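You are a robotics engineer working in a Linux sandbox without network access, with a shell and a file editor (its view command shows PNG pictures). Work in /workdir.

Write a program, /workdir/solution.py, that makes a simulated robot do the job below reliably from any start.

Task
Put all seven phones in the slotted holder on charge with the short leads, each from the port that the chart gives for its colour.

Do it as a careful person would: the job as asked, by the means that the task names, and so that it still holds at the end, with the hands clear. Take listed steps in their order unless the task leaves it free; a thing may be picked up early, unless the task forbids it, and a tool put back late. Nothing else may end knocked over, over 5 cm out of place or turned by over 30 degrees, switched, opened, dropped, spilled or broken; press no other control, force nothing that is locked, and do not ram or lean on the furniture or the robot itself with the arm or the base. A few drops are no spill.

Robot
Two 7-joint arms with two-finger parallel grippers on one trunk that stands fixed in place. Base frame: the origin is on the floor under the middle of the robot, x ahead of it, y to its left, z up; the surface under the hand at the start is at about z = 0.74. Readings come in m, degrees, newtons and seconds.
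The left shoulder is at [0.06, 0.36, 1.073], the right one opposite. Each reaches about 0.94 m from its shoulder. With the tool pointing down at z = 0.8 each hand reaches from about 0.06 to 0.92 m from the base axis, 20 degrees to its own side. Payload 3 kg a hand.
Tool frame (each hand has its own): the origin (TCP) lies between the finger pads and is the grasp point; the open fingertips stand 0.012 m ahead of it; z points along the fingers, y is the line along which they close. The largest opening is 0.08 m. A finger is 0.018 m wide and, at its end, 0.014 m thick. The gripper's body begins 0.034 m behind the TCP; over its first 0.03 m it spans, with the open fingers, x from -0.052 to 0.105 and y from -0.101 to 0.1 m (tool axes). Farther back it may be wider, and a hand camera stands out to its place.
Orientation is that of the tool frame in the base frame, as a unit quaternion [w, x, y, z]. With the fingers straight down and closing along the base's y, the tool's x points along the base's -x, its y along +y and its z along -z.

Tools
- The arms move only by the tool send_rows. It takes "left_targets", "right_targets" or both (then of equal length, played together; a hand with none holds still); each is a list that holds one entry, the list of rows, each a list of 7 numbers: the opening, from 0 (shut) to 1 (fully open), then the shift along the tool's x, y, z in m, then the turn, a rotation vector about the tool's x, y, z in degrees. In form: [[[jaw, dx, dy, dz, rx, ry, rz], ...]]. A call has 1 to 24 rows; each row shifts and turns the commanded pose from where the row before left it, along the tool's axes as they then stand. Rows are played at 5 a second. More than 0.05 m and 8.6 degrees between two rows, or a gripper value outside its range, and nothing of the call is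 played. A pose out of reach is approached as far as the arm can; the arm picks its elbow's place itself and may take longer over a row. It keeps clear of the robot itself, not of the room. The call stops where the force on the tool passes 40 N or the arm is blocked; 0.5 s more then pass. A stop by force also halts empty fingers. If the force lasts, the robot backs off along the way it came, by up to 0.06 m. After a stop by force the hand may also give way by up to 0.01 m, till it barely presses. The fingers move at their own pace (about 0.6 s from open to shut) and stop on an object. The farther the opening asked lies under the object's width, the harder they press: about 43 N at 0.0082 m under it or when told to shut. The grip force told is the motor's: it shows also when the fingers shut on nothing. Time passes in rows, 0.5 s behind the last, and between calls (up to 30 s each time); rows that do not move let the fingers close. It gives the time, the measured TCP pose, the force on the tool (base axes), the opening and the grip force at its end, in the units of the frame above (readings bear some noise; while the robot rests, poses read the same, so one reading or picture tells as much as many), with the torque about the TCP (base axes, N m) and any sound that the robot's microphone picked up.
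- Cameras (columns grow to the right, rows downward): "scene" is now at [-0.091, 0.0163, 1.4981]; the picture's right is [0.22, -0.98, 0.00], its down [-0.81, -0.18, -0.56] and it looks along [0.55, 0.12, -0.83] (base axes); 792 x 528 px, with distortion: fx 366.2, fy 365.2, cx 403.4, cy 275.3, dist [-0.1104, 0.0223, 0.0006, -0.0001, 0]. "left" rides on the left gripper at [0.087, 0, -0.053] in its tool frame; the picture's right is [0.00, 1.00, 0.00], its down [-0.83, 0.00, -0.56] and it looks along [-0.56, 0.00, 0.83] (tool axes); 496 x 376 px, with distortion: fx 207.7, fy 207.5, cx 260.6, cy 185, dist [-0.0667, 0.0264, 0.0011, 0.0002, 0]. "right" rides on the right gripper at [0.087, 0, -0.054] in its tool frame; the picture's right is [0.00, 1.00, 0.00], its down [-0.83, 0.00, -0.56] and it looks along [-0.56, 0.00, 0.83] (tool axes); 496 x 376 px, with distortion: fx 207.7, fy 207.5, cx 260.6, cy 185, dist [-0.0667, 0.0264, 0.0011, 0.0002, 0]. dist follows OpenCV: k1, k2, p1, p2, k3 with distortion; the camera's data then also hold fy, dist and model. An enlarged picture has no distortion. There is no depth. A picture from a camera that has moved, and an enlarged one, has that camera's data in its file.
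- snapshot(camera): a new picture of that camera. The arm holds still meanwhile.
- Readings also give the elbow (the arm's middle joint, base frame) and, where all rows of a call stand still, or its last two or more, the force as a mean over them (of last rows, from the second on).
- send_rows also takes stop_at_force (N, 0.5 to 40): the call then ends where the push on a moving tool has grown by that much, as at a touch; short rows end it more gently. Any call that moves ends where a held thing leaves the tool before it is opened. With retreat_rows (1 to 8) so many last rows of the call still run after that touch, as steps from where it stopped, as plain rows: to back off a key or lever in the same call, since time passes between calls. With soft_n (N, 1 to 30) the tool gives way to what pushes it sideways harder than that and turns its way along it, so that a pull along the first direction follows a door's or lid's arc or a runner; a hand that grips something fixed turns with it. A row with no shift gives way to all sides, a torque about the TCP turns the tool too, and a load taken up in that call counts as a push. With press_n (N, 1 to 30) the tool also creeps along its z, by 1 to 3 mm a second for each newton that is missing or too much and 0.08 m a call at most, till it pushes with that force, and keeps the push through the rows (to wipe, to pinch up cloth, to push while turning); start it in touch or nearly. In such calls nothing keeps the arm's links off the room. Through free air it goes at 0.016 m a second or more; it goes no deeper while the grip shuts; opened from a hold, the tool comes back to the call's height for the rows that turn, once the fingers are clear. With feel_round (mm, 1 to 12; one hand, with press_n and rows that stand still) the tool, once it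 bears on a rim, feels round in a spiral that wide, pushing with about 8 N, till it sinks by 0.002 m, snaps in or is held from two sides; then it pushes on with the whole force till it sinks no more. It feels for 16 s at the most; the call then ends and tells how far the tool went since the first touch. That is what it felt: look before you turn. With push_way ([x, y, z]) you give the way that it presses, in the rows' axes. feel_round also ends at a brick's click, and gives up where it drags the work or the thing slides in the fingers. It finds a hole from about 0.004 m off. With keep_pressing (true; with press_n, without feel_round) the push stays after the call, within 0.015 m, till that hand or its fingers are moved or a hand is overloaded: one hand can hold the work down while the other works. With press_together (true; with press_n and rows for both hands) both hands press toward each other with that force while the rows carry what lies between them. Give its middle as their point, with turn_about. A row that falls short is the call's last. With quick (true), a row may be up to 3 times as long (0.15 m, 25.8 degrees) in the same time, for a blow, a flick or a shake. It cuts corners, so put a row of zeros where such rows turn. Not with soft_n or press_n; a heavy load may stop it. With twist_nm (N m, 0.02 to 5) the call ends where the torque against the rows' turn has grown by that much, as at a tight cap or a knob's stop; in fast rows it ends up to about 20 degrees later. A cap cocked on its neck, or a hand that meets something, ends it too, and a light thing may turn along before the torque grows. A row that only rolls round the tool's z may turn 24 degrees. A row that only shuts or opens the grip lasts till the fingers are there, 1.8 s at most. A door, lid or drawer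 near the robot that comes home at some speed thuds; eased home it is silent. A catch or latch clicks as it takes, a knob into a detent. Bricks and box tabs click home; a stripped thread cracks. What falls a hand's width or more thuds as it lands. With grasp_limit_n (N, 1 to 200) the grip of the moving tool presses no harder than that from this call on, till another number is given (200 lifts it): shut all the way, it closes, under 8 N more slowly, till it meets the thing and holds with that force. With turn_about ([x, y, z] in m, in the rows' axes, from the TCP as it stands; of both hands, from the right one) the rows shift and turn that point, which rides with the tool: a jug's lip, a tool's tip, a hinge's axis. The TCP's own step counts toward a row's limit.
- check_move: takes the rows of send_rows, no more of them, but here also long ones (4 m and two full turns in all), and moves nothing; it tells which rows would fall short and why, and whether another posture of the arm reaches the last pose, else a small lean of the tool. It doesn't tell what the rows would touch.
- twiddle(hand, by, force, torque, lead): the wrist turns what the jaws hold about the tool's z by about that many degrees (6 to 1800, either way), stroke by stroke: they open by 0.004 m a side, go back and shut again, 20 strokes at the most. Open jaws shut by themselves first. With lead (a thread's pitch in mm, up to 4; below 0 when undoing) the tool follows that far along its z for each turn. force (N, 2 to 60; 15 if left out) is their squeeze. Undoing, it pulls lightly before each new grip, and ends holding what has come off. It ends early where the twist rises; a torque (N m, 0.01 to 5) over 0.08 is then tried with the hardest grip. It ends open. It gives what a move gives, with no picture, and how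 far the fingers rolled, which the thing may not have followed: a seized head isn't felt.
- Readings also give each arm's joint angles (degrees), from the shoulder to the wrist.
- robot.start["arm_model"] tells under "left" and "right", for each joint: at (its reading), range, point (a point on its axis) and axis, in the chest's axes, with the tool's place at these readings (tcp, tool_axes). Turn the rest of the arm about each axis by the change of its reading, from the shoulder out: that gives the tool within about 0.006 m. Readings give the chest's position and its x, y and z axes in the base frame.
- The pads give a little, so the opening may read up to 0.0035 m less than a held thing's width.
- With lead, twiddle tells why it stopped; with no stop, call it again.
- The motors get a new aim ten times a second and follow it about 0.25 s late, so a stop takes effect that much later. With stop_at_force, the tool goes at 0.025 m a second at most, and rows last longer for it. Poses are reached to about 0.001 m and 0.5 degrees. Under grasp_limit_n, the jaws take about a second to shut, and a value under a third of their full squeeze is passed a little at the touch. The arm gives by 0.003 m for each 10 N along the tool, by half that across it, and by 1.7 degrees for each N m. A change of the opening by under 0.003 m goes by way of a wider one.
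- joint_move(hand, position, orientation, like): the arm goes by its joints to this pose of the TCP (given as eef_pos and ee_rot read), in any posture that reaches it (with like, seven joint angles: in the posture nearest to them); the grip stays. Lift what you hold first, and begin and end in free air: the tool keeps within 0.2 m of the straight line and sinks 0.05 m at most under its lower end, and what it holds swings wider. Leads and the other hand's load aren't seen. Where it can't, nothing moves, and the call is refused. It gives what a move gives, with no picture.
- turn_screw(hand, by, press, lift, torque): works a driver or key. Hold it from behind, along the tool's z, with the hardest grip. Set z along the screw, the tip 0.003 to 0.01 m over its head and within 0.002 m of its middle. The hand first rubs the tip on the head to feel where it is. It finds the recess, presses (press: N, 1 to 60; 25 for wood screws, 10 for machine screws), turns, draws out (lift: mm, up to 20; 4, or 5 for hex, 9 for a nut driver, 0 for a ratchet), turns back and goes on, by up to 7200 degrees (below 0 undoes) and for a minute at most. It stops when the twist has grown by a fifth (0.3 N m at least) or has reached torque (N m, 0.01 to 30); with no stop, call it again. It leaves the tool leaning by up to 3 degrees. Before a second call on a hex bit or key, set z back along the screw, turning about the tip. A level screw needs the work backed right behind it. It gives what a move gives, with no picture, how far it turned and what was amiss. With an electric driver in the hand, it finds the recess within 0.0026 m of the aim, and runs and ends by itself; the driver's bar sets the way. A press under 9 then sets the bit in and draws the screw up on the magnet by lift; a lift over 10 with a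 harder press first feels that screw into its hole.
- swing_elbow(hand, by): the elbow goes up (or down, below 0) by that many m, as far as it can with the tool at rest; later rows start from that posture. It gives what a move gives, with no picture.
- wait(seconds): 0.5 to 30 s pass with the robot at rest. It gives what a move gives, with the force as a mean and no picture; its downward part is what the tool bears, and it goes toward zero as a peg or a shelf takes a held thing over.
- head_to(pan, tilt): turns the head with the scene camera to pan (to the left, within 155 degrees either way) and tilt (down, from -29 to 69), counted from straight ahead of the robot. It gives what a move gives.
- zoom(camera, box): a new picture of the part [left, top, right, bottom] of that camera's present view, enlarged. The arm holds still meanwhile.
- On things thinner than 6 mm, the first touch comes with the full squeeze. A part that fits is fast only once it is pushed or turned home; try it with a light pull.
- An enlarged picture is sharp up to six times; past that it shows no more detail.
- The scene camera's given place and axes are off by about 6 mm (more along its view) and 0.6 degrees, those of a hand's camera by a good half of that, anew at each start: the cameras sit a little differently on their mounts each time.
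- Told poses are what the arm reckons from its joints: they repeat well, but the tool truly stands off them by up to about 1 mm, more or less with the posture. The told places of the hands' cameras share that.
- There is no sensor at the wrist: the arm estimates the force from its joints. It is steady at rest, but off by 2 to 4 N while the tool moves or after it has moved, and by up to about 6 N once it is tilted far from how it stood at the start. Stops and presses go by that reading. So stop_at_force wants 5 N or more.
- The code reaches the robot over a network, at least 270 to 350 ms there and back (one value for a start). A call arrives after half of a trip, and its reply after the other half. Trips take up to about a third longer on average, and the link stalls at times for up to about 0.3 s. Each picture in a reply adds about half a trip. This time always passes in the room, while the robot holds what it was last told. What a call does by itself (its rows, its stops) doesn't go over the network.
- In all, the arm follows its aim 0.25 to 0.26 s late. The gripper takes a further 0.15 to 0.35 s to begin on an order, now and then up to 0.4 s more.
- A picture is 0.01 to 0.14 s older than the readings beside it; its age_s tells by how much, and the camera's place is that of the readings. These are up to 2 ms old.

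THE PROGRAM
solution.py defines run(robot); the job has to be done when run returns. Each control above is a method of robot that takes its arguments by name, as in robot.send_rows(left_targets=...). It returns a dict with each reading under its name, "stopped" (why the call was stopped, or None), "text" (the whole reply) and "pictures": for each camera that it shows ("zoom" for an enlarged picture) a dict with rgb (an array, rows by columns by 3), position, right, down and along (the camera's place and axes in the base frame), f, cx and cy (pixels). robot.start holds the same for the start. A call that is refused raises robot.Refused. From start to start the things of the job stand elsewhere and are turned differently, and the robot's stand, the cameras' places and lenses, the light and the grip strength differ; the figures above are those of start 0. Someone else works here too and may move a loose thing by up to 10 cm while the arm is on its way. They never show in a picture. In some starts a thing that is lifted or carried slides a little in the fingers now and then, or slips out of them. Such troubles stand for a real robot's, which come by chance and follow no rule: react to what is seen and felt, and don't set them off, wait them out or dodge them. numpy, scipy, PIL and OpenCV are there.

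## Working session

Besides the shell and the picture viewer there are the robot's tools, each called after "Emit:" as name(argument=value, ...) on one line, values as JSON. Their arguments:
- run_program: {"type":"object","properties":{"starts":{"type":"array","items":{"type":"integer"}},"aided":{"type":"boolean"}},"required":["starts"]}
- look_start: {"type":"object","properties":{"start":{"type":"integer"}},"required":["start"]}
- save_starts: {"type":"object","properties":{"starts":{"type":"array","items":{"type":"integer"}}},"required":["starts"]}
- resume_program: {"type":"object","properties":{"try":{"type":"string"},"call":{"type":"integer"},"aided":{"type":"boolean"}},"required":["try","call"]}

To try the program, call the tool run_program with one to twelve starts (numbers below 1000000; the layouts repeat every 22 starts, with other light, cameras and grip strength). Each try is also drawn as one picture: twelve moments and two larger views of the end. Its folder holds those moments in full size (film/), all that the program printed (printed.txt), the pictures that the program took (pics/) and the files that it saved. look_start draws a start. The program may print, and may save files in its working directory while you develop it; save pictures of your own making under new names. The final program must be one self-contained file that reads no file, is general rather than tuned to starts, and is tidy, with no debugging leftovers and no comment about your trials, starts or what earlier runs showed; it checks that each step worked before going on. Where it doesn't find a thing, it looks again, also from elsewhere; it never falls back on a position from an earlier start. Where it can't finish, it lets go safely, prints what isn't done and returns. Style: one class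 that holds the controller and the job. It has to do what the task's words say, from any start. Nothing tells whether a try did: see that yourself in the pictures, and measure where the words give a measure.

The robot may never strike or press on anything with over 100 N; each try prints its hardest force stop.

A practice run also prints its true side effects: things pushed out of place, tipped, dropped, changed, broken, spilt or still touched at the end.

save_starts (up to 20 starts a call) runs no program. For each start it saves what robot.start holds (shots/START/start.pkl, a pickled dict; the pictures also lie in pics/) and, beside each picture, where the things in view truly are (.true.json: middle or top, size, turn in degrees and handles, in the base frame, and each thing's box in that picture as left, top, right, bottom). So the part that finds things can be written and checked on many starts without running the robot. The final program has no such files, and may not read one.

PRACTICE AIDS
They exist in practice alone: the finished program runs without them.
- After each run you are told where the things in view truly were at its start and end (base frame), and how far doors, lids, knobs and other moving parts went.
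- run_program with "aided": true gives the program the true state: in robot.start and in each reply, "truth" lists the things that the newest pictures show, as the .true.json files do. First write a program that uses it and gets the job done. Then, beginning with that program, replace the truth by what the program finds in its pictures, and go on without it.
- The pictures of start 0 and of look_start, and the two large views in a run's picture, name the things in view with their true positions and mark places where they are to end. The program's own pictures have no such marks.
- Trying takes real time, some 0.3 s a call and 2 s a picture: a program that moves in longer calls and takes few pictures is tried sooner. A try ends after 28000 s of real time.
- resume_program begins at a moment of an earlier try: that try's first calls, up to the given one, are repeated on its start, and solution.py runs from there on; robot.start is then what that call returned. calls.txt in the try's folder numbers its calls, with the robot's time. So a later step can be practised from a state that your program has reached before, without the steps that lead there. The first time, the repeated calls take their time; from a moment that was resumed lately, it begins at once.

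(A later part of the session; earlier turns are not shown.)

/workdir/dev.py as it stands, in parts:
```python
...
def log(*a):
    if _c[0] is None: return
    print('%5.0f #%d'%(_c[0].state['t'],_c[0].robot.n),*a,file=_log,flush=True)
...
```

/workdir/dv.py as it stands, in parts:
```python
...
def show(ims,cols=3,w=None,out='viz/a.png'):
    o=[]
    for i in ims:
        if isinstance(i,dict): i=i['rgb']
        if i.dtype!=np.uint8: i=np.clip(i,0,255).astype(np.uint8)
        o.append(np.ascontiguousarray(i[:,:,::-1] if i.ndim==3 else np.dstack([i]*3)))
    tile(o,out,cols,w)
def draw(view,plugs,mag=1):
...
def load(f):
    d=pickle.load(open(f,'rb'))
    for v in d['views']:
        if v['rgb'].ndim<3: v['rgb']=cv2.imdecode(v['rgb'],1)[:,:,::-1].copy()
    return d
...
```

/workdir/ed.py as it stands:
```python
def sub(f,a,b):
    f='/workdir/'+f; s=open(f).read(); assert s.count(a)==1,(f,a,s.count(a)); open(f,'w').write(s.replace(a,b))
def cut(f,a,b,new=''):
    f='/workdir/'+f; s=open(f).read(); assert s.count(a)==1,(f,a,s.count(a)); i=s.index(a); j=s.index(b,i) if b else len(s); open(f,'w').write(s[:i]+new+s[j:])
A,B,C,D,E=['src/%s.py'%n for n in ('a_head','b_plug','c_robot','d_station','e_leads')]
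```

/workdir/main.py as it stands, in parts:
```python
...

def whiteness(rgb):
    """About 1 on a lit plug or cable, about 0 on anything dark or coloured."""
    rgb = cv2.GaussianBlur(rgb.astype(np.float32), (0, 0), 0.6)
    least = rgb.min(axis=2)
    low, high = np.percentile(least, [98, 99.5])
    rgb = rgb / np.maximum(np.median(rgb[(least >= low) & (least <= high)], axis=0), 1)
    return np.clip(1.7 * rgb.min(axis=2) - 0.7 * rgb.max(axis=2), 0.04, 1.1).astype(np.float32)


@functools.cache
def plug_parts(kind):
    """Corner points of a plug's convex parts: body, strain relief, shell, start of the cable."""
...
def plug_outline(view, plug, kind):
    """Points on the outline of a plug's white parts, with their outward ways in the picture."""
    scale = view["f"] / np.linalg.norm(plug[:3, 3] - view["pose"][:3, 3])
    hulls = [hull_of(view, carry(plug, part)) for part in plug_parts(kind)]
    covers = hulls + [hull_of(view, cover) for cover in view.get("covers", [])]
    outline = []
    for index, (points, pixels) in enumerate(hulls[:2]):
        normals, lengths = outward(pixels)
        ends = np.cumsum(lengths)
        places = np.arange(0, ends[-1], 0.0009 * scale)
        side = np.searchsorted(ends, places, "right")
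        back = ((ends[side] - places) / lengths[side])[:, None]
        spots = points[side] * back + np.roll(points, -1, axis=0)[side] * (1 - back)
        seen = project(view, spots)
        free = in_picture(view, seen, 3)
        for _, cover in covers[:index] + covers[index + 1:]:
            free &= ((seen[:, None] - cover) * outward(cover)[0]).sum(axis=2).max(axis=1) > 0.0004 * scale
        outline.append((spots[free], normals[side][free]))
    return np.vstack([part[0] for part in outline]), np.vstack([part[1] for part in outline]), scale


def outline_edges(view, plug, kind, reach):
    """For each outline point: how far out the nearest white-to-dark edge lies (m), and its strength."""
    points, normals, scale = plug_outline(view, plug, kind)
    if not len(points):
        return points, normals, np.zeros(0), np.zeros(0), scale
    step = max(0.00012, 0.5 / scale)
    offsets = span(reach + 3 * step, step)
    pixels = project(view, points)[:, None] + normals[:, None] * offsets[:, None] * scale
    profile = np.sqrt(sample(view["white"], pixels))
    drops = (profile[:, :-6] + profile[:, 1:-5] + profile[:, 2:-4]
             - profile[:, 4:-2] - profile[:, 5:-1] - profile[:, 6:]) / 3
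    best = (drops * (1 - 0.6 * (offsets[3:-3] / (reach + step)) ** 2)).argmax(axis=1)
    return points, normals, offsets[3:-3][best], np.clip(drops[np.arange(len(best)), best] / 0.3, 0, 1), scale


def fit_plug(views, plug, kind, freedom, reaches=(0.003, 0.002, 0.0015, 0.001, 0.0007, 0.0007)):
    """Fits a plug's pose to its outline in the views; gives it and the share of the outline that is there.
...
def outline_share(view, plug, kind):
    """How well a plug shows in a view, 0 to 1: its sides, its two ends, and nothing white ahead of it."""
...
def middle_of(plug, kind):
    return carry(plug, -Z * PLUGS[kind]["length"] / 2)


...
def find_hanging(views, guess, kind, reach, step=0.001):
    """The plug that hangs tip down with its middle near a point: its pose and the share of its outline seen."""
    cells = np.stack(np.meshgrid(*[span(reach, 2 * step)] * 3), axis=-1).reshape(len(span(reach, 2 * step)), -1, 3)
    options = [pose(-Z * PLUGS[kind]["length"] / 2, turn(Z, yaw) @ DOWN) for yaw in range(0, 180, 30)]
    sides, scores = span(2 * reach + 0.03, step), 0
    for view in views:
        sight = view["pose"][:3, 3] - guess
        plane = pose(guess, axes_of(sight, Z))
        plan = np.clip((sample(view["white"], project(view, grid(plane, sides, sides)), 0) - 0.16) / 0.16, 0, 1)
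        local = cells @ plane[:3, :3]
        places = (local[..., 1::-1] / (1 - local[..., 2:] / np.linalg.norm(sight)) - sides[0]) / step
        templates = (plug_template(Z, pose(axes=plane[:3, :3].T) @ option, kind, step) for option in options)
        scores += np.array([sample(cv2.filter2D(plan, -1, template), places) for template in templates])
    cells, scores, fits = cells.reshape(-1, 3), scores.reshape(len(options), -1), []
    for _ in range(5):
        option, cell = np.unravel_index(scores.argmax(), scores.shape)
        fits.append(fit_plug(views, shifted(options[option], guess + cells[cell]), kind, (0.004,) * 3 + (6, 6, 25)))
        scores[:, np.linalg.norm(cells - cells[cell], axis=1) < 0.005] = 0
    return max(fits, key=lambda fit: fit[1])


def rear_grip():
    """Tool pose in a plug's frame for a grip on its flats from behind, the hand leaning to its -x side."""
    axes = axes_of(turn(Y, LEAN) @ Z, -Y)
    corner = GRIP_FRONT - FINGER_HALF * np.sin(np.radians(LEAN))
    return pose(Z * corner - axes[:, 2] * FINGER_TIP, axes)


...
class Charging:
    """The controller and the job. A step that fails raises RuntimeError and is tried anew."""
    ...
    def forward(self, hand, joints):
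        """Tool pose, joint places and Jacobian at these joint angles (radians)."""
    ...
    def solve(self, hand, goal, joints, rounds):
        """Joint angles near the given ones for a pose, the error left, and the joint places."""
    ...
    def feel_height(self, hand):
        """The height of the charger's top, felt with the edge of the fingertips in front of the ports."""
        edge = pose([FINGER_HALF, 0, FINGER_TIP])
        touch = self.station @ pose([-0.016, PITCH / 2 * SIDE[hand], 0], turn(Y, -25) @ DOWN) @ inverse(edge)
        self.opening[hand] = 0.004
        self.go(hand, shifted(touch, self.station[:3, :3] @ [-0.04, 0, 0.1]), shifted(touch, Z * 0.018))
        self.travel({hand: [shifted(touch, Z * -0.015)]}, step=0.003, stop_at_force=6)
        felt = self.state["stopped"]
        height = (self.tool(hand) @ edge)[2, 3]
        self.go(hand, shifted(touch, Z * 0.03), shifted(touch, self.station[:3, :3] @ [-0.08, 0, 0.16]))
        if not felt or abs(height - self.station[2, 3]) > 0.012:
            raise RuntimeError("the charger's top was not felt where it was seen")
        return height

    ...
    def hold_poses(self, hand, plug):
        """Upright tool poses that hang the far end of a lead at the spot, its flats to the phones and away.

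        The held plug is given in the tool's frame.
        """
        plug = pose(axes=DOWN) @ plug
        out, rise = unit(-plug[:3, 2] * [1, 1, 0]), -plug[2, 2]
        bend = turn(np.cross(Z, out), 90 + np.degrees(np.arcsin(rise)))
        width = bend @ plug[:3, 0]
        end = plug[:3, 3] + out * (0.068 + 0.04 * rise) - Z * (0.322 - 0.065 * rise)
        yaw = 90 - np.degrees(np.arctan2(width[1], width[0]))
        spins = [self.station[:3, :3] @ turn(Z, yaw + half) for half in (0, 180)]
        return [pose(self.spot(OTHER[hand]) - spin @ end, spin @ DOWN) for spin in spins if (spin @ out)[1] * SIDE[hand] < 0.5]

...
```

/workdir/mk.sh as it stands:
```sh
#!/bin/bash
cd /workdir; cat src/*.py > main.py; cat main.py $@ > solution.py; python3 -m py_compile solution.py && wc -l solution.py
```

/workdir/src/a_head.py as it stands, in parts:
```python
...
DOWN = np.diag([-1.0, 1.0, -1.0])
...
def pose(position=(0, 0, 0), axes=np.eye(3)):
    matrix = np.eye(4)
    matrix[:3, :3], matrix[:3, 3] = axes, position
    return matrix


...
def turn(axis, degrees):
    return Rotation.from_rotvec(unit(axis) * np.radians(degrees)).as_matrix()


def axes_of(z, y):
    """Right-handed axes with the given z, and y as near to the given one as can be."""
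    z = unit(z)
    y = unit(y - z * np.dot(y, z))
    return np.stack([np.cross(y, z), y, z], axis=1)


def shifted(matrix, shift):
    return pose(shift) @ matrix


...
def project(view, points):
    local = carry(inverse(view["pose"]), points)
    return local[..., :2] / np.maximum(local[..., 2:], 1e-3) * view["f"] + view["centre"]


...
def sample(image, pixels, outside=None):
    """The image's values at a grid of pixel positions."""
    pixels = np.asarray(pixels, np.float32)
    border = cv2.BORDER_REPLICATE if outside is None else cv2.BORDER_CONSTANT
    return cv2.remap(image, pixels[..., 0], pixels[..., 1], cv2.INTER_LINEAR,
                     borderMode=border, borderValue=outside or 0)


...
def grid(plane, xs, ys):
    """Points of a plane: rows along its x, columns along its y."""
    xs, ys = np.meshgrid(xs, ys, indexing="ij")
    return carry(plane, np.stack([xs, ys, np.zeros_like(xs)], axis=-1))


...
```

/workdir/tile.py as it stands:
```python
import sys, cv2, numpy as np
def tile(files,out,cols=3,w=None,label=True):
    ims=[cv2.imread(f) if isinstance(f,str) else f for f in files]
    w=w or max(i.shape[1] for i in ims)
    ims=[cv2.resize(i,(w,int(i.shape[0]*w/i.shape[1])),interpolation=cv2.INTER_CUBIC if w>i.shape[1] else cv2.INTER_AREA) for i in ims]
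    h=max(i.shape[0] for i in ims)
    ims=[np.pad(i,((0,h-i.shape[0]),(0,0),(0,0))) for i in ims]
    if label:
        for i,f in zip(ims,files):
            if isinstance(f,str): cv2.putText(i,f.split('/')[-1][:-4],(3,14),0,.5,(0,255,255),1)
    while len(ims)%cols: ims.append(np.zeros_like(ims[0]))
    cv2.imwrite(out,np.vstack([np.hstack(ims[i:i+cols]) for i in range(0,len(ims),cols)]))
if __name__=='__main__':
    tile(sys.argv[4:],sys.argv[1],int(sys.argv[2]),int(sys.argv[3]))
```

View /workdir/viz/a.png

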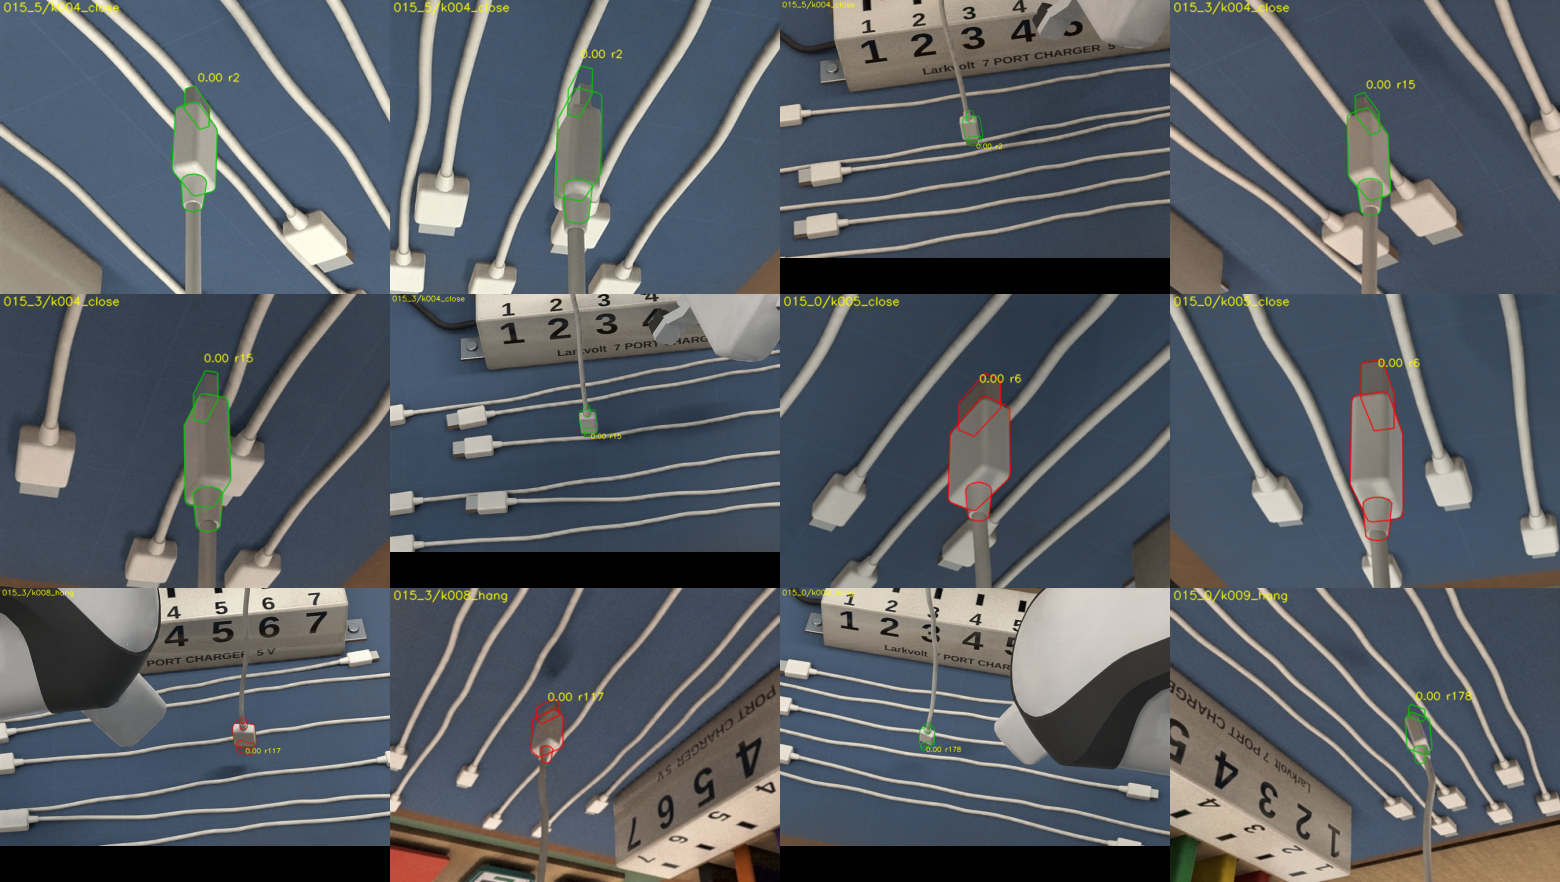

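```bash
cd /workdir && cat > e1.py <<'EOF'
from ed import *
cut(B,'def whiteness(rgb):','@functools.cache\ndef plug_parts','''def balanced(rgb):
    """A picture, smoothed and scaled so that its white things read 1 in all channels."""
    rgb = cv2.GaussianBlur(rgb.astype(np.float32), (0, 0), 0.6)
    least = rgb.min(axis=2)
    low, high = np.percentile(least, [98, 99.5])
    return rgb / np.maximum(np.median(rgb[(least >= low) & (least <= high)], axis=0), 1)


def whiteness(rgb):
    """About 1 on a lit plug or cable, about 0 on anything dark or coloured."""
    rgb = balanced(rgb)
    return np.clip(1.7 * rgb.min(axis=2) - 0.7 * rgb.max(axis=2), 0.04, 1.1)


def greyness(rgb):
    """About 1 on a plug or cable, lit or in shade, about 0 on the mat and on anything coloured."""
    rgb = cv2.GaussianBlur(balanced(rgb), (0, 0), 0.6) + 0.01
    return np.clip((0.5 - abs(np.log(rgb[..., 0] / rgb[..., 2]))) / 0.35, 0.04, 1)


''')
sub(B,'enumerate(hulls[:2]):','enumerate(hulls[:3 if "shade" in view else 2]):')
cut(B,'    profile = np.sqrt(sample(view["white"], pixels))','    best = (drops','''    inside, outside = flanks(np.sqrt(sample(view["white"], pixels)))
    drops = inside - outside
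    if "shade" in view:
        drops = np.maximum(0.6 * drops, inside * outside * abs(np.subtract(*flanks(sample(view["shade"], pixels)))))
''')
sub(B,'def outline_edges(','''def flanks(profiles):
    """The mean values just before and just behind each place of some profiles."""
    means = (profiles[:, :-2] + profiles[:, 1:-1] + profiles[:, 2:]) / 3
    return means[:, :-4], means[:, 4:]


def outline_edges(''')
sub(B,'''(project(view, grid(plane, sides, sides)), 0) - 0.16) / 0.16, 0, 1)''' if 0 else '''plan = np.clip((sample(view["white"], project(view, grid(plane, sides, sides)), 0) - 0.16) / 0.16, 0, 1)''','''plan = sample(view["white"], project(view, grid(plane, sides, sides)), 0)''')
EOF
python3 e1.py && ./mk.sh dev.py && cat > t31.py <<'EOF'
from dv import *
import sys,time
def prep(v):
    v['white']=greyness(v['rgb']); v['shade']=np.log(balanced(v['rgb']).mean(axis=2)+.05); return v
ims=[]
for f in sorted(glob.glob('runs/015_*/k*close.pkl'))+[ 'runs/015_start%s_hang.pkl'%s for s in ('3/k003','3/k008','0/k004','0/k009','5/k003')]:
    d=load(f); plug,kind,mid=d['rest']; V=[prep(v) for v in d['views'][:2]]; t0=time.time()
    p,s=find_hanging(V,mid,kind,0.008 if 'close' in f else 0.05)
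    print(f,kind,'%.2f'%s,middle_of(p,kind),(middle_of(p,kind)-middle_of(plug,kind))*1000,np.degrees(p[:2,2]),'yaw %.0f'%(np.degrees(np.arctan2(p[1,0],p[0,0]))%180-90),'%.1fs'%(time.time()-t0))
    ims+=[draw(v,[(outline_share(v,p,kind),kind,p)]) for v in V]
show(ims,4,390)
EOF
python3 t31.py
```

```text
1298 solution.py
runs/015_start0/k005_close.pkl wide 0.81 [ 0.4325 -0.0049  0.7919] [ 0.0366 -0.1023 -0.1659] [ 0.9085 -0.3898] yaw -1 0.1s
runs/015_start3/k004_close.pkl slim 0.77 [0.4806 0.0232 0.7924] [ 0.0686  0.0759 -0.0348] [1.1722 0.5913] yaw -2 0.1s
runs/015_start5/k004_close.pkl slim 0.35 [0.5375 0.014  0.7899] [ 0.7739  1.303  -2.164 ] [0.2173 2.2355] yaw -0 0.1s
runs/015_start3/k003_hang.pkl slim 0.66 [0.4814 0.0243 0.7908] [0.1641 0.1138 0.2291] [ 1.5901 -0.5041] yaw 1 0.1s
runs/015_start3/k008_hang.pkl wide 0.69 [ 0.4811 -0.0771  0.7799] [ 0.5002 -0.0831  0.0217] [ 5.137  -3.2875] yaw -21 0.1s
runs/015_start0/k004_hang.pkl wide 0.49 [ 0.4313 -0.0038  0.7902] [-0.0575 -0.0616  0.2578] [0.0644 0.3117] yaw -2 0.1s
runs/015_start0/k009_hang.pkl slim 0.31 [0.4684 0.0868 0.8232] [46.9732  1.3061 37.394 ] [0.8934 1.2338] yaw 87 0.1s
runs/015_start5/k003_hang.pkl slim 0.78 [0.5355 0.0106 0.7927] [ 0.0527 -0.0694 -0.4648] [-1.3522 -0.6521] yaw -3 0.1s
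```

View /workdir/viz/a.png

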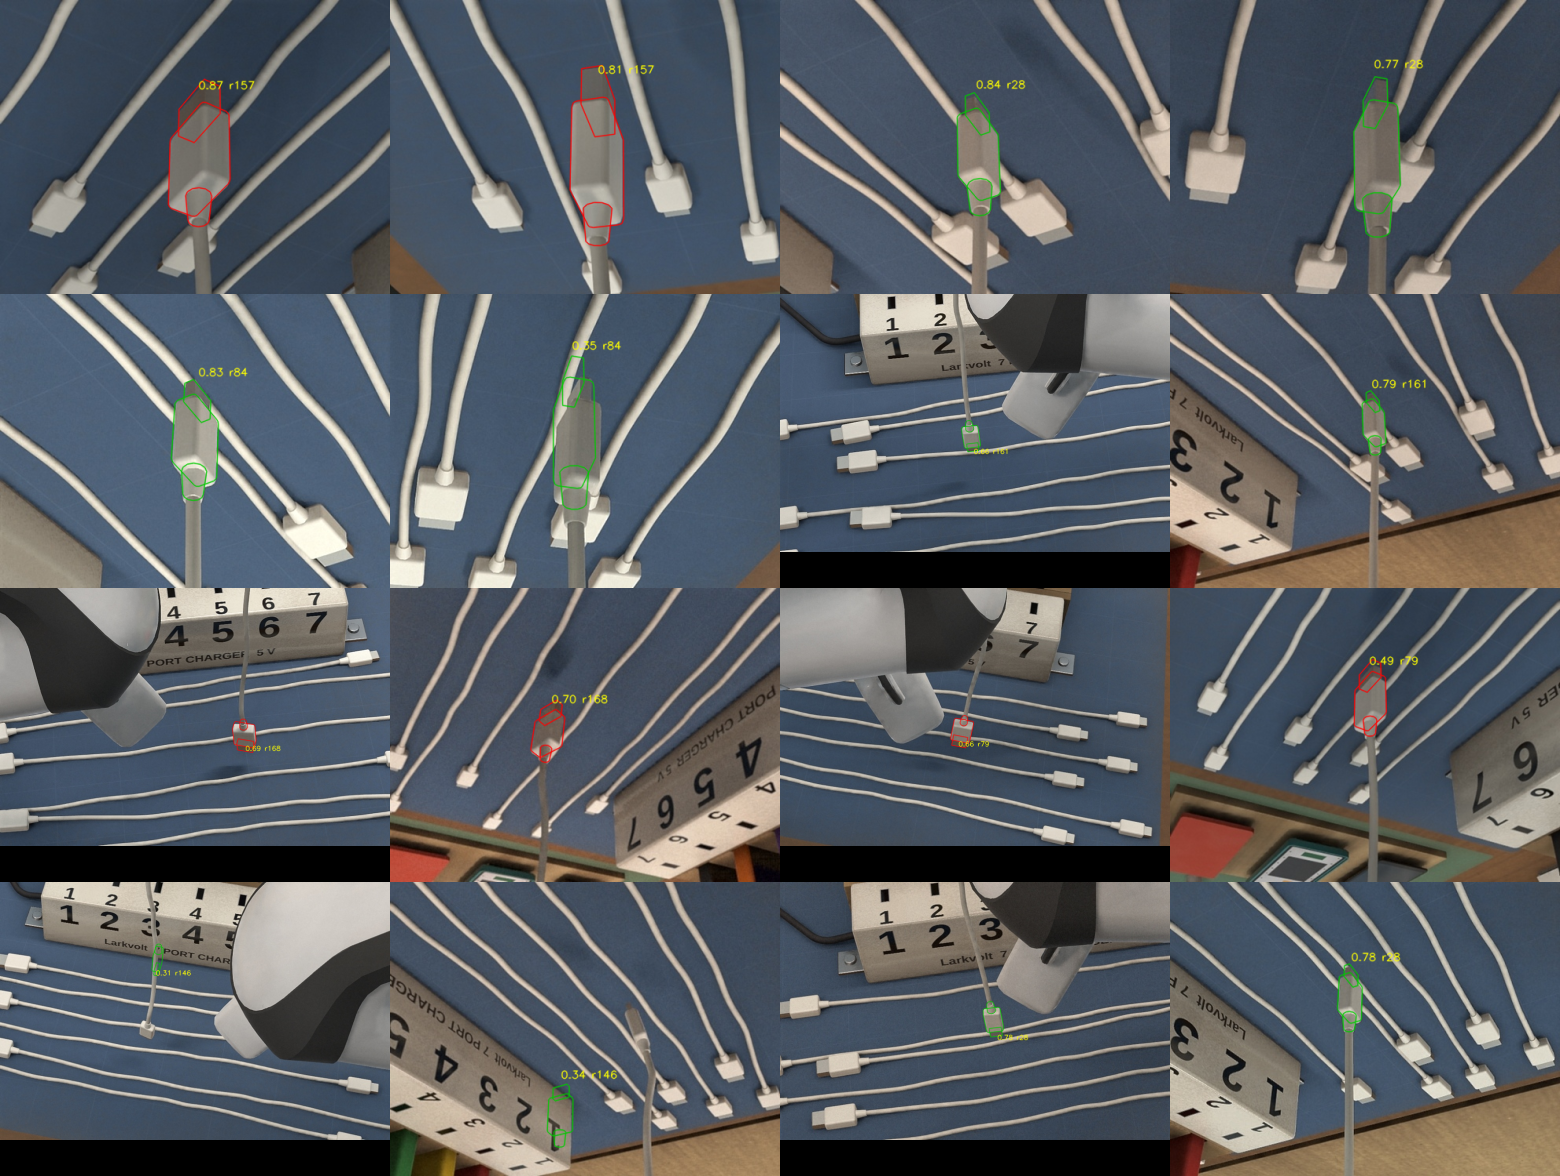

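```bash
cd /workdir && cat > t32.py <<'EOF'
from dv import *
from t31p import prep
d=load('runs/015_start5/k004_close.pkl'); plug,kind,mid=d['rest']; V=[prep(v) for v in d['views'][:2]]
ims=[]
for dz in (0,.001,.002,.003):
  for dy in (-.001,.001):
    g=pose(np.array([.537,.013+dy,.792+dz])-Z*.01,turn(Z,90)@DOWN)
    p,s=fit_plug(V,g,kind,(.004,)*3+(6,6,25),(0.0015,.001,.0007,.0007)); print(s,middle_of(p,kind),[outline_share(v,p,kind) for v in V])
v=V[1]
ims=[draw(v,[(s,kind,p)],2)[100:560,330:650],cv2.resize(v['white']*255,None,fx=2,fy=2)[100:560,330:650],cv2.resize(v['rgb'],None,fx=2,fy=2)[100:560,330:650]]
d=load('runs/015_start0/k009_hang.pkl'); v=prep(d['views'][1])
ims+=[cv2.resize(v['rgb'],None,fx=4,fy=4)[550:1010,1150:1470]]
show(ims,4)
EOF
cat > t31p.py <<'EOF'
from dv import *
def prep(v):
    v['white']=greyness(v['rgb']); v['shade']=np.log(balanced(v['rgb']).mean(axis=2)+.05); return v
EOF
python3 t32.py
```

```text
0.3570524999699143 [0.5368 0.0127 0.7918] [0.8907024367533974, 0.3570524999699143]
0.36059288864631006 [0.5368 0.0129 0.7917] [0.8829425082687582, 0.36059288864631006]
0.3706180454049652 [0.5368 0.0127 0.7919] [0.8825949201523551, 0.3706180454049652]
0.44292241123545706 [0.5368 0.0129 0.7927] [0.7259701921829338, 0.44292241123545706]
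0.4767263774832562 [0.5368 0.0127 0.7931] [0.6256822900667918, 0.4767263774832562]
0.454060790408081 [0.5369 0.0131 0.795 ] [0.454060790408081, 0.7594103669709019]
0.43768462981443906 [0.5369 0.0129 0.795 ] [0.43768462981443906, 0.7567593003051184]
0.43153405246679105 [0.5369 0.0131 0.7951] [0.43153405246679105, 0.7497196928955578]
```

View /workdir/viz/a.png

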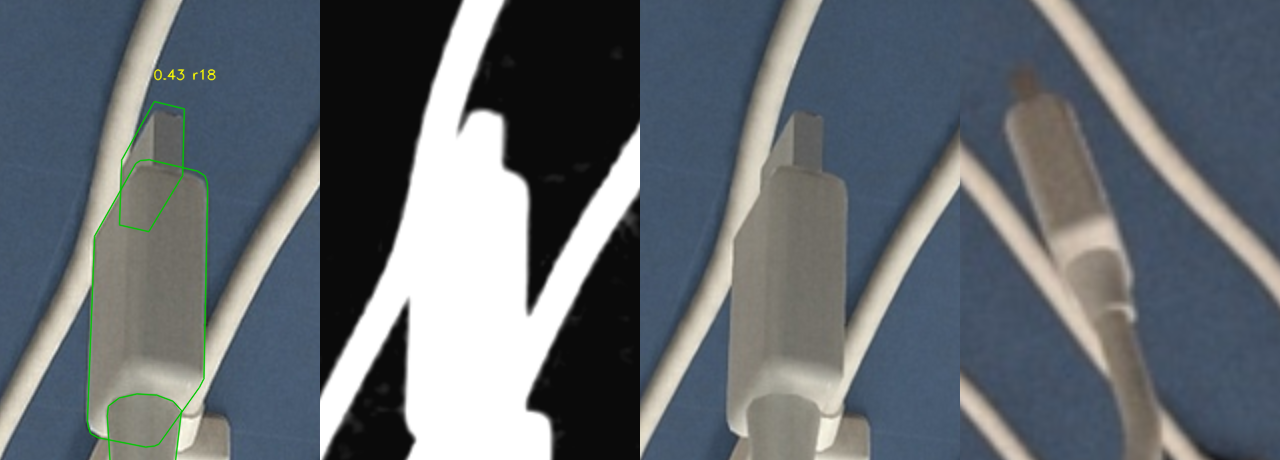

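```bash
cd /workdir && cat t28.py t29.py; python3 - <<'EOF'
import json,glob
for s in range(20):
    f=glob.glob('/workdir/shots/%d/pics/*scene.true.json'%s)+glob.glob('/workdir/shots/%d/*scene.true.json'%s)
    T=json.load(open(f[0]))
    T=T if isinstance(T,list) else T.get('things',T)
    print(s,[(t['name'],t.get('centre') or t.get('top')) for t in T if 'charger' in t['name']][:1],end='; ')
EOF
```

```text
# dry run of the choreography with a kinematic stand-in
from dv import *
import main,time,sys
LOG=[]
main.log=lambda *a:LOG.append(' '.join(map(str,a))); main.keep=lambda *a:0
class K(Charging):
    def joints(s,h): return s.J[h]
    def tool(s,h): return s.aim[h]
    def move_joints(s,h,g,j): s.J[h]=j; s.aim[h]=g
    def travel(s,paths,**o):
        for h,p in paths.items():
            st=s.strain(h,s.J[h],list(p)); 
            if st>.7: LOG.append('%s:%s%.2f'%(s.tag,h[0],st))
            here=s.aim[h]
            for g in p:
                n=steps_between(here,g,.04,8)
                for k in range(n): s.J[h]=s.solve(h,between(here,g,(k+1)/n),s.J[h],8)[0]
                here=g
            s.aim[h]=here
        return True
    def grip(s,h,o): pass
    def holding(s,h): return True
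    def wide_look(s): return 0
K.aim={}
def make(xy):
    c=K.__new__(K); b=Charging(R); c.__dict__.update(b.__dict__); c.J={h:b.joints(h) for h in HANDS}
    c.station=pose([*xy,0.802]); c.sockets=c.ports()+SOCKET_ROW; c.targets=c.sockets[[1,3,0,5,2,6,4]]; return c
def take(c,h,kind):
    c.tag='take'; path=c.taking_path(h,c.spot(h))+[c.side_by_side(h)]
    if c.strain(h,c.J[h],path)>.6 or gap(c.aim[h],path[0])[0]>.1: c.jump(h,*path)
    c.go(h,*path[1:4]); c.held[h]={'kind':kind,'plug':inverse(rear_grip()),'ready':True}
def ph(c,h,port):
    c.tag='in'+c.held[h]['kind'][0]; front,far,near,above,seated=c.way_in(h,port,c.held[h]['kind']); c.bring(h,front,far,seated); c.go(h,far,near,above,seated,seated@pose(-Z*.04),shifted(far,Z*.02),shifted(front,Z*.04)); del c.held[h]
K.push_home=ph
for xy in ((0.568,0.115),(0.568,0.065),(0.568,-0.085),(0.618,-0.035),(0.718,0.065)):
    c=make(xy); print(xy)
    for n,port in enumerate(range(6,-1,-1)):
        LOG.clear(); c.held={}
        for h in HANDS: c.rest(h)
        sh={(h,k):c.share_cost(port,h,k) for h in HANDS for k in PLUGS}; opts=[]
        for (h,k),s in sh.items():
            sd=1 if k=='wide' else -1; plug=c.mat()@lying(k,np.array([-.22+.03*n,.19*sd,0]),90*sd); path=c.pick_path(h,plug,k)
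            for hold in c.hold_poses(h,inverse(path[1])@plug): opts.append((s+max(.4,c.posture_for(h,path+[hold])[0]),h,k,plug,path+[hold]))
        cost,h,k,plug,path=min(opts,key=lambda o:o[0])
        try:
            c.tag='pick'; c.jump(h,*path); c.go(h,*path[1:3]); c.held[h]={'kind':k,'plug':inverse(path[1])@plug,'ready':False}
            c.tag='hang'; c.hang(h); take(c,OTHER[h],OTHER_END[k]); c.tag='over'; c.turn_over(h); take(c,h,k); c.tag='front'; c.plug_in(port)
        except RuntimeError as e: LOG.append('ERR %s %s'%(c.tag,e))
        print('  ',port+1,h[0],k,'%.2f/%.2f'%(cost,sh[h,k]),*[l.strip().replace('bring ','b').replace('stages ','S') for l in LOG],sep=' ')
from dv import *
import sys,multiprocessing as mp
c=Charging(R)
SL=float(sys.argv[1]); HL=float(sys.argv[2]); EL=float(sys.argv[3])
def advance(h,j,path):
    here=c.forward(h,j)[0]
    for g in path:
        n=steps_between(here,g,.05,10)
        for k in range(n): j=c.solve(h,between(here,g,(k+1)/n),j,8)[0]
        here=g
    return j
def job(xy):
    c.station=pose([*xy,0.802]); c.sockets=c.ports()+SOCKET_ROW; c.targets=c.sockets[[1,3,0,5,2,6,4]]
    pre={}
    for h in HANDS:
        tp=c.taking_path(h,c.spot(h)); S=[]
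        for sw in (-30,0,30,60,90,120):
          for q2 in (0,35):
            j,e,_=c.solve(h,tp[3],np.radians([15+sw,q2,5-.7*sw,130,100,40,-135]),60)
            if e<.002 and all(abs(j-o).max()>.2 for o in S): S.append(j)
        sbs=c.stance(h,c.spot(h),90,SL,.13,.15); hold=c.hold_poses(h,inverse(rear_grip()))[0]; hold=c.stance(h,hold[:3,3],90,HL)
        for up in (0,1):
            mid=[sbs,hold,sbs] if up else [sbs]
            pre[h,up]=[(max(c.strain(h,j,tp[2::-1]),c.strain(h,j,mid)),advance(h,j,mid),np.degrees(j).round().astype(int)) for j in S]
    def best(h,kind,port,up):
        far,near,_,seat=c.way_in(port,kind); esc=[c.stance(h,c.escort(h,port)[:3,3],90,EL)] if kind=='wide' else []
        rs=[[far],[c.stance(h,far[:3,3],45,15),c.stance(h,far[:3,3],0,20),far]]
        return min((max(s,c.strain(h,j,esc+r+[seat])),i) for s,j,_ in pre[h,up] if s<1 for i,r in enumerate(rs))
    out=str(xy)+'\n'
    for port in range(7):
        o=[]
        for hs in HANDS:
            for up in (0,1):
                a=best(hs,'slim',port,up); b=best(OTHER[hs],'wide',port,1-up); o.append('%s%d:%.2f%s/%.2f%s'%(hs[0],up,a[0],' u'[a[1]],b[0],' u'[b[1]]))
                o[-1]=(max(a[0],b[0]),o[-1])
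        out+='  %d %.2f  '%(port+1,min(o)[0])+' '.join(x[1] for x in o)+'\n'
    return out
if __name__=='__main__':
    print(*mp.Pool(4).map(job,((0.568,0.115),(0.568,0.065),(0.568,-0.085),(0.618,-0.035))),sep='')
0 []; 1 []; 2 []; 3 []; 4 []; 5 []; 6 []; 7 []; 8 []; 9 []; 10 []; 11 []; 12 []; 13 []; 14 []; 15 []; 16 []; 17 []; 18 []; 19 []; 
```

```bash
cd /workdir && python3 - <<'EOF'
from ed import *
sub(E,"end = plug[:3, 3] + out * (0.068 + 0.04 * rise) - Z * (0.322 - 0.065 * rise)","end = plug[:3, 3] + out * (0.068 - 0.013 * rise) - Z * (0.336 - 0.05 * rise)")
sub(D,"step=0.003, stop_at_force=6","step=0.0015, stop_at_force=6")
sub(D,"shifted(touch, Z * 0.018))","shifted(touch, Z * 0.014))")
sub(D,"[shifted(touch, Z * -0.015)]","[shifted(touch, Z * -0.014)]")
EOF
./mk.sh dev.py; time python3 t28.py; cat runs/015_start0/moves.txt | tail -32
```

```text
1298 solution.py
(0.568, 0.115)
   7 r slim 1.92/1.52 bright 0.43 S3 bleft 0.83 S4
   6 r slim 1.89/1.49 bright 0.57 S3 bleft 0.94 S4
   5 r slim 2.47/2.07 bright 0.62 1 bleft 0.78 1 inw:l0.80
   4 l slim 2.92/1.98 pick:l0.85 bleft 0.10 S2 bleft 0.97 S2 ins:l0.79 bright 0.56 S4
   3 l slim 2.70/1.82 pick:l0.80 bleft 0.64 1 over:l0.78 over:l0.73 bleft 0.85 1 ins:l0.90 bright 0.50 S4
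   2 l slim 3.00/2.16 pick:l0.75 over:l0.79 over:l0.73 bleft 0.64 1 bright 0.53 S4
   1 l slim 2.77/1.97 pick:l0.72 bleft 0.58 3 over:l0.71 bleft 1.01 S3 ins:l0.82
(0.568, 0.065)
   7 r slim 1.85/1.45 bright 0.47 S2 bleft 0.68 S4
   6 r slim 2.32/1.92 bright 0.86 1 ins:r0.89 bleft 0.80 S4
   5 r slim 2.07/1.67 bright 0.43 S3 bleft 0.91 S4
   4 l wide 2.07/1.67 bright 0.62 S3 bleft 1.03 S4 inw:l0.89
   3 l slim 2.66/1.69 pick:l0.89 bleft 0.10 S2 bleft 0.95 S2 ins:l0.80 bright 0.49 S3
   2 l slim 3.11/2.18 pick:l0.85 bleft 0.65 1 over:l0.72 bleft 0.77 1 ins:l0.72 bright 0.52 S4
   1 l slim 2.83/1.93 pick:l0.82 bleft 0.61 1 bleft 0.99 S3 ins:l0.80 bright 0.50 S4
(0.568, -0.085)
   7 l wide 2.62/2.22 bright 0.66 1 bleft 0.54 S4
   6 l wide 2.14/1.74 bright 0.81 1 ins:r0.81 bleft 0.49 S4
   5 l wide 2.50/2.10 bright 0.86 1 bleft 0.55 S4
   4 l wide 2.06/1.66 bright 0.73 1 ins:r0.74 bleft 0.52 S3
   3 l wide 1.85/1.45 bright 0.52 S3 bleft 0.69 S4
   2 l wide 2.32/1.92 bleft 0.80 S4
   1 l wide 1.83/1.43 bright 0.58 S3 bleft 0.91 S4
(0.618, -0.035)
   7 l wide 1.85/1.45 bright 0.71 S3 bleft 0.55 S4
   6 l wide 2.23/1.83 bright 0.94 1 ins:r0.94 bleft 0.49 S4
   5 l wide 1.85/1.45 bright 0.49 S2 bleft 0.56 S4
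   4 l wide 1.73/1.33 bright 0.82 S3 bleft 0.64 S3
   3 l wide 1.85/1.45 bleft 0.78 S4
   2 l wide 1.80/1.40 bright 0.63 S3 bleft 0.86 S3
   1 l wide 2.02/1.62 bright 0.65 1 bleft 1.01 S4 inw:l0.73
(0.718, 0.065)
   7 l wide 1.85/1.45
   6 l wide 1.60/1.20
   5 l wide 1.85/1.45 bleft 0.66 1
   4 l wide 1.60/1.20
   3 l wide 2.07/1.67 bright 0.67 1 bleft 0.86 S4
   2 l wide 1.88/1.48 bleft 0.85 1 inw:l0.85
   1 l wide 2.02/1.62 bleft 0.94 1 inw:l0.94
16 25.9 joint l n0 p[0.45, 0.55, 1.08] q[-6, -21, -19, 138, -8, 62, -20] F[0.2, -0.9, -1.0] w0.0049  
17 28.4 joint r n0 p[0.542, 0.067, 0.97] q[30, 20, 13, 109, -14, 46, 52] F[0.8, 1.1, -0.4] w0.0800  
18 29.6 send_ r n1 p[0.542, 0.066, 0.97] q[30, 20, 13, 109, -14, 46, 52] F[1.2, 0.6, -1.6] w0.0800  
20 32.2 send_ r n6 p[0.57, 0.036, 0.977] q[19, 23, 21, 103, -8, 55, 2] F[0.6, 0.0, 0.6] w0.0800  
22 35.4 send_ r n9 p[0.551, 0.092, 0.971] q[36, 26, 9, 98, -12, 55, 75] F[-0.4, 0.4, -1.7] w0.0800  
24 39.4 send_ r n7 p[0.555, 0.047, 0.836] q[42, 32, -3, 116, -49, 19, 84] F[2.2, -0.7, -0.4] w0.0049  
25 41.9 send_ r n12 p[0.555, 0.046, 0.817] q[43, 34, -4, 115, -50, 17, 86] F[1.5, 0.1, -1.0] w0.0049 stopped in row 8 (right hand): the force on the tool changed by as much as was asked; the commanded pose now l 
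26 43.8 send_ r n5 p[0.476, 0.046, 0.976] q[42, 7, 4, 129, -37, 31, 76] F[1.1, 0.7, -2.1] w0.0049  
27 46.6 joint r n0 p[0.45, -0.349, 1.08] q[6, -28, -4, 146, -2, 62, 3] F[-0.2, 0.4, -0.7] w0.0049  
32 57.7 joint r n0 p[0.36, -0.134, 0.827] q[51, 8, -9, 150, -26, 39, -30] F[0.7, -0.6, 0.4] w0.0049  
33 59.3 send_ r n1 p[0.361, -0.134, 0.827] q[51, 8, -9, 150, -25, 39, -30] F[0.4, -1.0, 0.2] w0.0496  
35 61.5 send_ r n3 p[0.362, -0.16, 0.789] q[32, 11, 1, 161, -1, 7, -58] F[0.6, 0.2, -0.6] w0.0496  
37 63.9 send_ r n4 p[0.362, -0.16, 0.764] q[33, 17, 0, 160, -2, 3, -58] F[-0.4, 0.0, -0.4] w0.0196  
38 65.3 send_ r n3 p[0.362, -0.16, 0.754] q[33, 20, 0, 159, -2, 1, -57] F[0.0, -0.3, -0.3] w0.0196  
39 66.9 send_ r n1 p[0.362, -0.16, 0.754] q[33, 20, 0, 159, -2, 1, -57] F[0.0, -0.1, -1.3] w0.0106  
40 68.6 send_ r n4 p[0.362, -0.161, 0.874] q[31, -8, 3, 163, 1, 24, -60] F[0.4, 1.3, 0.3] w0.0106  
41 71.7 send_ r n11 p[0.491, -0.01, 1.138] q[40, -1, 0, 110, 0, 71, -141] F[0.6, 1.5, 0.1] w0.0106  
42 74.9 joint l n0 p[0.433, 0.16, 0.936] q[-4, -11, 29, 154, 52, 36, -108] F[0.1, -0.5, 0.6] w0.0049  
43 76.6 send_ l n4 p[0.393, 0.059, 0.926] q[4, -7, 45, 156, 59, 11, -66] F[1.3, -1.2, 2.8] w0.0359  
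46 80.6 wait  
50 84.5 send_ l n6 p[0.447, 0.054, 0.901] q[-1, 8, 33, 141, 57, 35, -122] F[0.8, 0.2, 1.3] w0.0359  
53 87.1 send_ l n3 p[0.433, 0.038, 0.816] q[-5, 25, 40, 138, 94, 23, -153] F[-0.4, 1.0, 1.3] w0.0359  
54 88.8 send_ l n4 p[0.432, 0.004, 0.807] q[0, 30, 40, 134, 97, 19, -154] F[-1.1, -0.2, 1.3] w0.0359  
55 90.2 send_ l n1 p[0.432, 0.004, 0.807] q[0, 30, 40, 134, 97, 19, -154] F[-0.8, 0.0, 1.1] w0.0070  
58 95.6 send_ l n17 p[0.433, 0.135, 1.106] q[-11, -27, 38, 135, 17, 68, -73] F[0.1, -1.5, 0.6] w0.0070 r n17 p[0.434, 0.03, 0.846] q[43, 19, 0, 134, 101, 32, -141] F[-0.5, -1.7, -1.4] w0.0106  
60 97.8 send_ r n1 p[0.433, 0.03, 0.846] q[43, 19, 0, 134, 101, 32, -141] F[0.4, 0.8, -1.5] w0.0357  
61 99.8 send_ r n5 p[0.432, -0.121, 0.936] q[35, -7, -5, 152, 46, 30, -99] F[0.4, 1.7, -1.8] w0.0357  
62 101.6 send_ r n4 p[0.393, -0.02, 0.925] q[42, -2, 9, 153, 39, 6, -47] F[0.0, 0.0, -0.9] w0.0357  
65 105.8 wait  
68 109.8 wait  
71 113.9 wait  
74 117.9 wait  
real	0m27.430s
user	0m27.534s
sys	0m0.048s
```

```bash
cd /workdir && cat > t33.py <<'EOF'
from dv import *
c=Charging(R); h='left'
lo,hi=np.degrees(c.arm[h]['range'].T)
def sweep(goal,j0):
    out=[]
    for sgn in (1,-1):
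        j=j0.copy(); prev=None
        for k in range(60):
            t,p,J=c.forward(h,j); n=np.linalg.svd(J)[2][-1]
            n=n*(np.sign(n@prev) if prev is not None else sgn); prev=n
            j2,e,p=c.solve(h,goal,np.clip(j+n*.12,*c.arm[h]['range'].T),10)
            if e>.002 or abs(j2-j).max()<.02: break
            j=j2; out.append((j,p[3]))
    return out
rng=np.random.default_rng(0)
for x,z,name in ((0.568,0.802,'port'),(0.634,0.880,'sock')):
  for y in (0.23,0.15,0.07,0,-0.1,-0.2):
    goal=pose([x,y,z],axes_of(-Z,-Y))@rear_grip(); S=[]
    for k in range(25):
        j,e,p=c.solve(h,goal,np.radians(rng.uniform([-40,-30,-90,100,-150,-20,-190],[120,80,90,150,150,80,100])),60)
        if e<.002 and all(abs(j-o[0]).max()>.2 for o in S): S+=sweep(goal,j)+[(j,p[3])]
    res={}
    for j,el in S:
        q=np.degrees(j); m=np.minimum(q-lo,hi-q); m[3]*=3
        if el[2]<1.0: continue
        key=('in' if q[4]>0 else 'out')+('F' if q[6]<-100 or q[6]>100 else '')
        sc=min(m.min(),(el[2]-1.0)*200)
        if sc>res.get(key,(0,))[0]: res[key]=(sc,q.round().astype(int).tolist(),el.round(2).tolist())
    print(name,y,*['\n    %s %.0f %s %s'%(k,*v) for k,v in sorted(res.items(),key=lambda kv:-kv[1][0])[:3]])
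EOF
python3 t33.py
```

```text
port 0.23 
    in 22 [106, 77, -68, 139, 141, 33, -62] [0.05, 0.04, 1.11] 
    out 20 [-70, 71, 72, 145, -144, 60, 98] [0.24, 0.62, 1.15] 
    outF 18 [-68, 66, 71, 144, -143, 57, 101] [0.25, 0.61, 1.18]
port 0.15 
    in 28 [-74, -71, 116, 130, 135, 21, -56] [0.04, 0.04, 1.14] 
    outF 21 [57, 28, -33, 127, -143, 13, -186] [0.21, 0.21, 1.32] 
    out 19 [-58, 80, 74, 141, -143, 72, 98] [0.29, 0.59, 1.11]
port 0.07 
    in 35 [-79, -63, 124, 120, 126, 6, -52] [0.07, 0.05, 1.18] 
    outF 29 [79, 42, -50, 117, -135, 1, -177] [0.17, 0.13, 1.27] 
    out 12 [-46, 87, 77, 135, -143, 82, 98] [0.34, 0.53, 1.07]
port 0 
    in 33 [102, 64, -52, 116, 97, 2, -20] [0.06, 0.05, 1.17] 
    outF 21 [90, 57, -62, 109, -113, -12, -186] [0.13, 0.07, 1.21] 
    out 20 [94, 53, -54, 130, -3, -13, 67] [0.11, 0.07, 1.22]
port -0.1 
    in 35 [99, 62, -52, 113, 32, 2, 43] [0.08, 0.05, 1.17] 
    out 34 [-87, -55, 129, 115, -15, 1, 81] [0.11, 0.07, 1.21] 
    outF 17 [88, 51, -49, 112, -41, 4, 102] [0.13, 0.08, 1.23]
port -0.2 
    out 36 [88, 60, -44, 95, -16, 15, 83] [0.13, 0.06, 1.18] 
    in 33 [93, 64, -49, 96, 0, 14, 72] [0.11, 0.05, 1.17] 
    outF 18 [76, 52, -30, 93, -45, 21, 101] [0.17, 0.09, 1.21]
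sock 0.23 
    in 39 [93, 57, -71, 129, 125, 22, -69] [0.12, 0.08, 1.22] 
    out 29 [-69, 70, 81, 136, -130, 58, 87] [0.24, 0.61, 1.17] 
    inF 22 [76, 36, -55, 122, 142, 5, -104] [0.18, 0.16, 1.3]
sock 0.15 
    in 43 [93, 52, -63, 123, 117, 10, -59] [0.12, 0.08, 1.24] 
    out 26 [-56, 69, 81, 132, -128, 64, 93] [0.3, 0.56, 1.17] 
    outF 19 [63, 30, -47, 115, -141, -3, -190] [0.21, 0.2, 1.32]
sock 0.07 
    in 42 [-83, -57, 119, 118, 98, 9, -33] [0.1, 0.07, 1.21] 
    out 24 [-43, 74, 82, 126, -128, 72, 95] [0.34, 0.51, 1.15] 
    outF 20 [78, 45, -60, 105, -130, -13, -185] [0.18, 0.13, 1.27]
sock 0 
    in 40 [97, 59, -59, 114, 74, 8, -6] [0.09, 0.06, 1.2] 
    out 30 [81, 40, -54, 119, -43, -2, 89] [0.16, 0.13, 1.28] 
    outF 19 [76, 38, -50, 117, -58, 1, 100] [0.18, 0.15, 1.29]
sock -0.1 
    out 42 [81, 46, -46, 107, -25, 9, 77] [0.16, 0.11, 1.25] 
    in 41 [92, 56, -55, 107, 23, 8, 42] [0.12, 0.07, 1.21] 
    outF 18 [-11, 66, 72, 102, -117, 70, 101] [0.37, 0.34, 1.18]
sock -0.2 
    out 42 [77, 54, -39, 87, -19, 22, 75] [0.17, 0.09, 1.21] 
    in 38 [85, 59, -48, 87, 2, 21, 62] [0.15, 0.07, 1.19] 
    outF 19 [34, 48, 20, 81, -78, 44, 100] [0.28, 0.18, 1.23]
```

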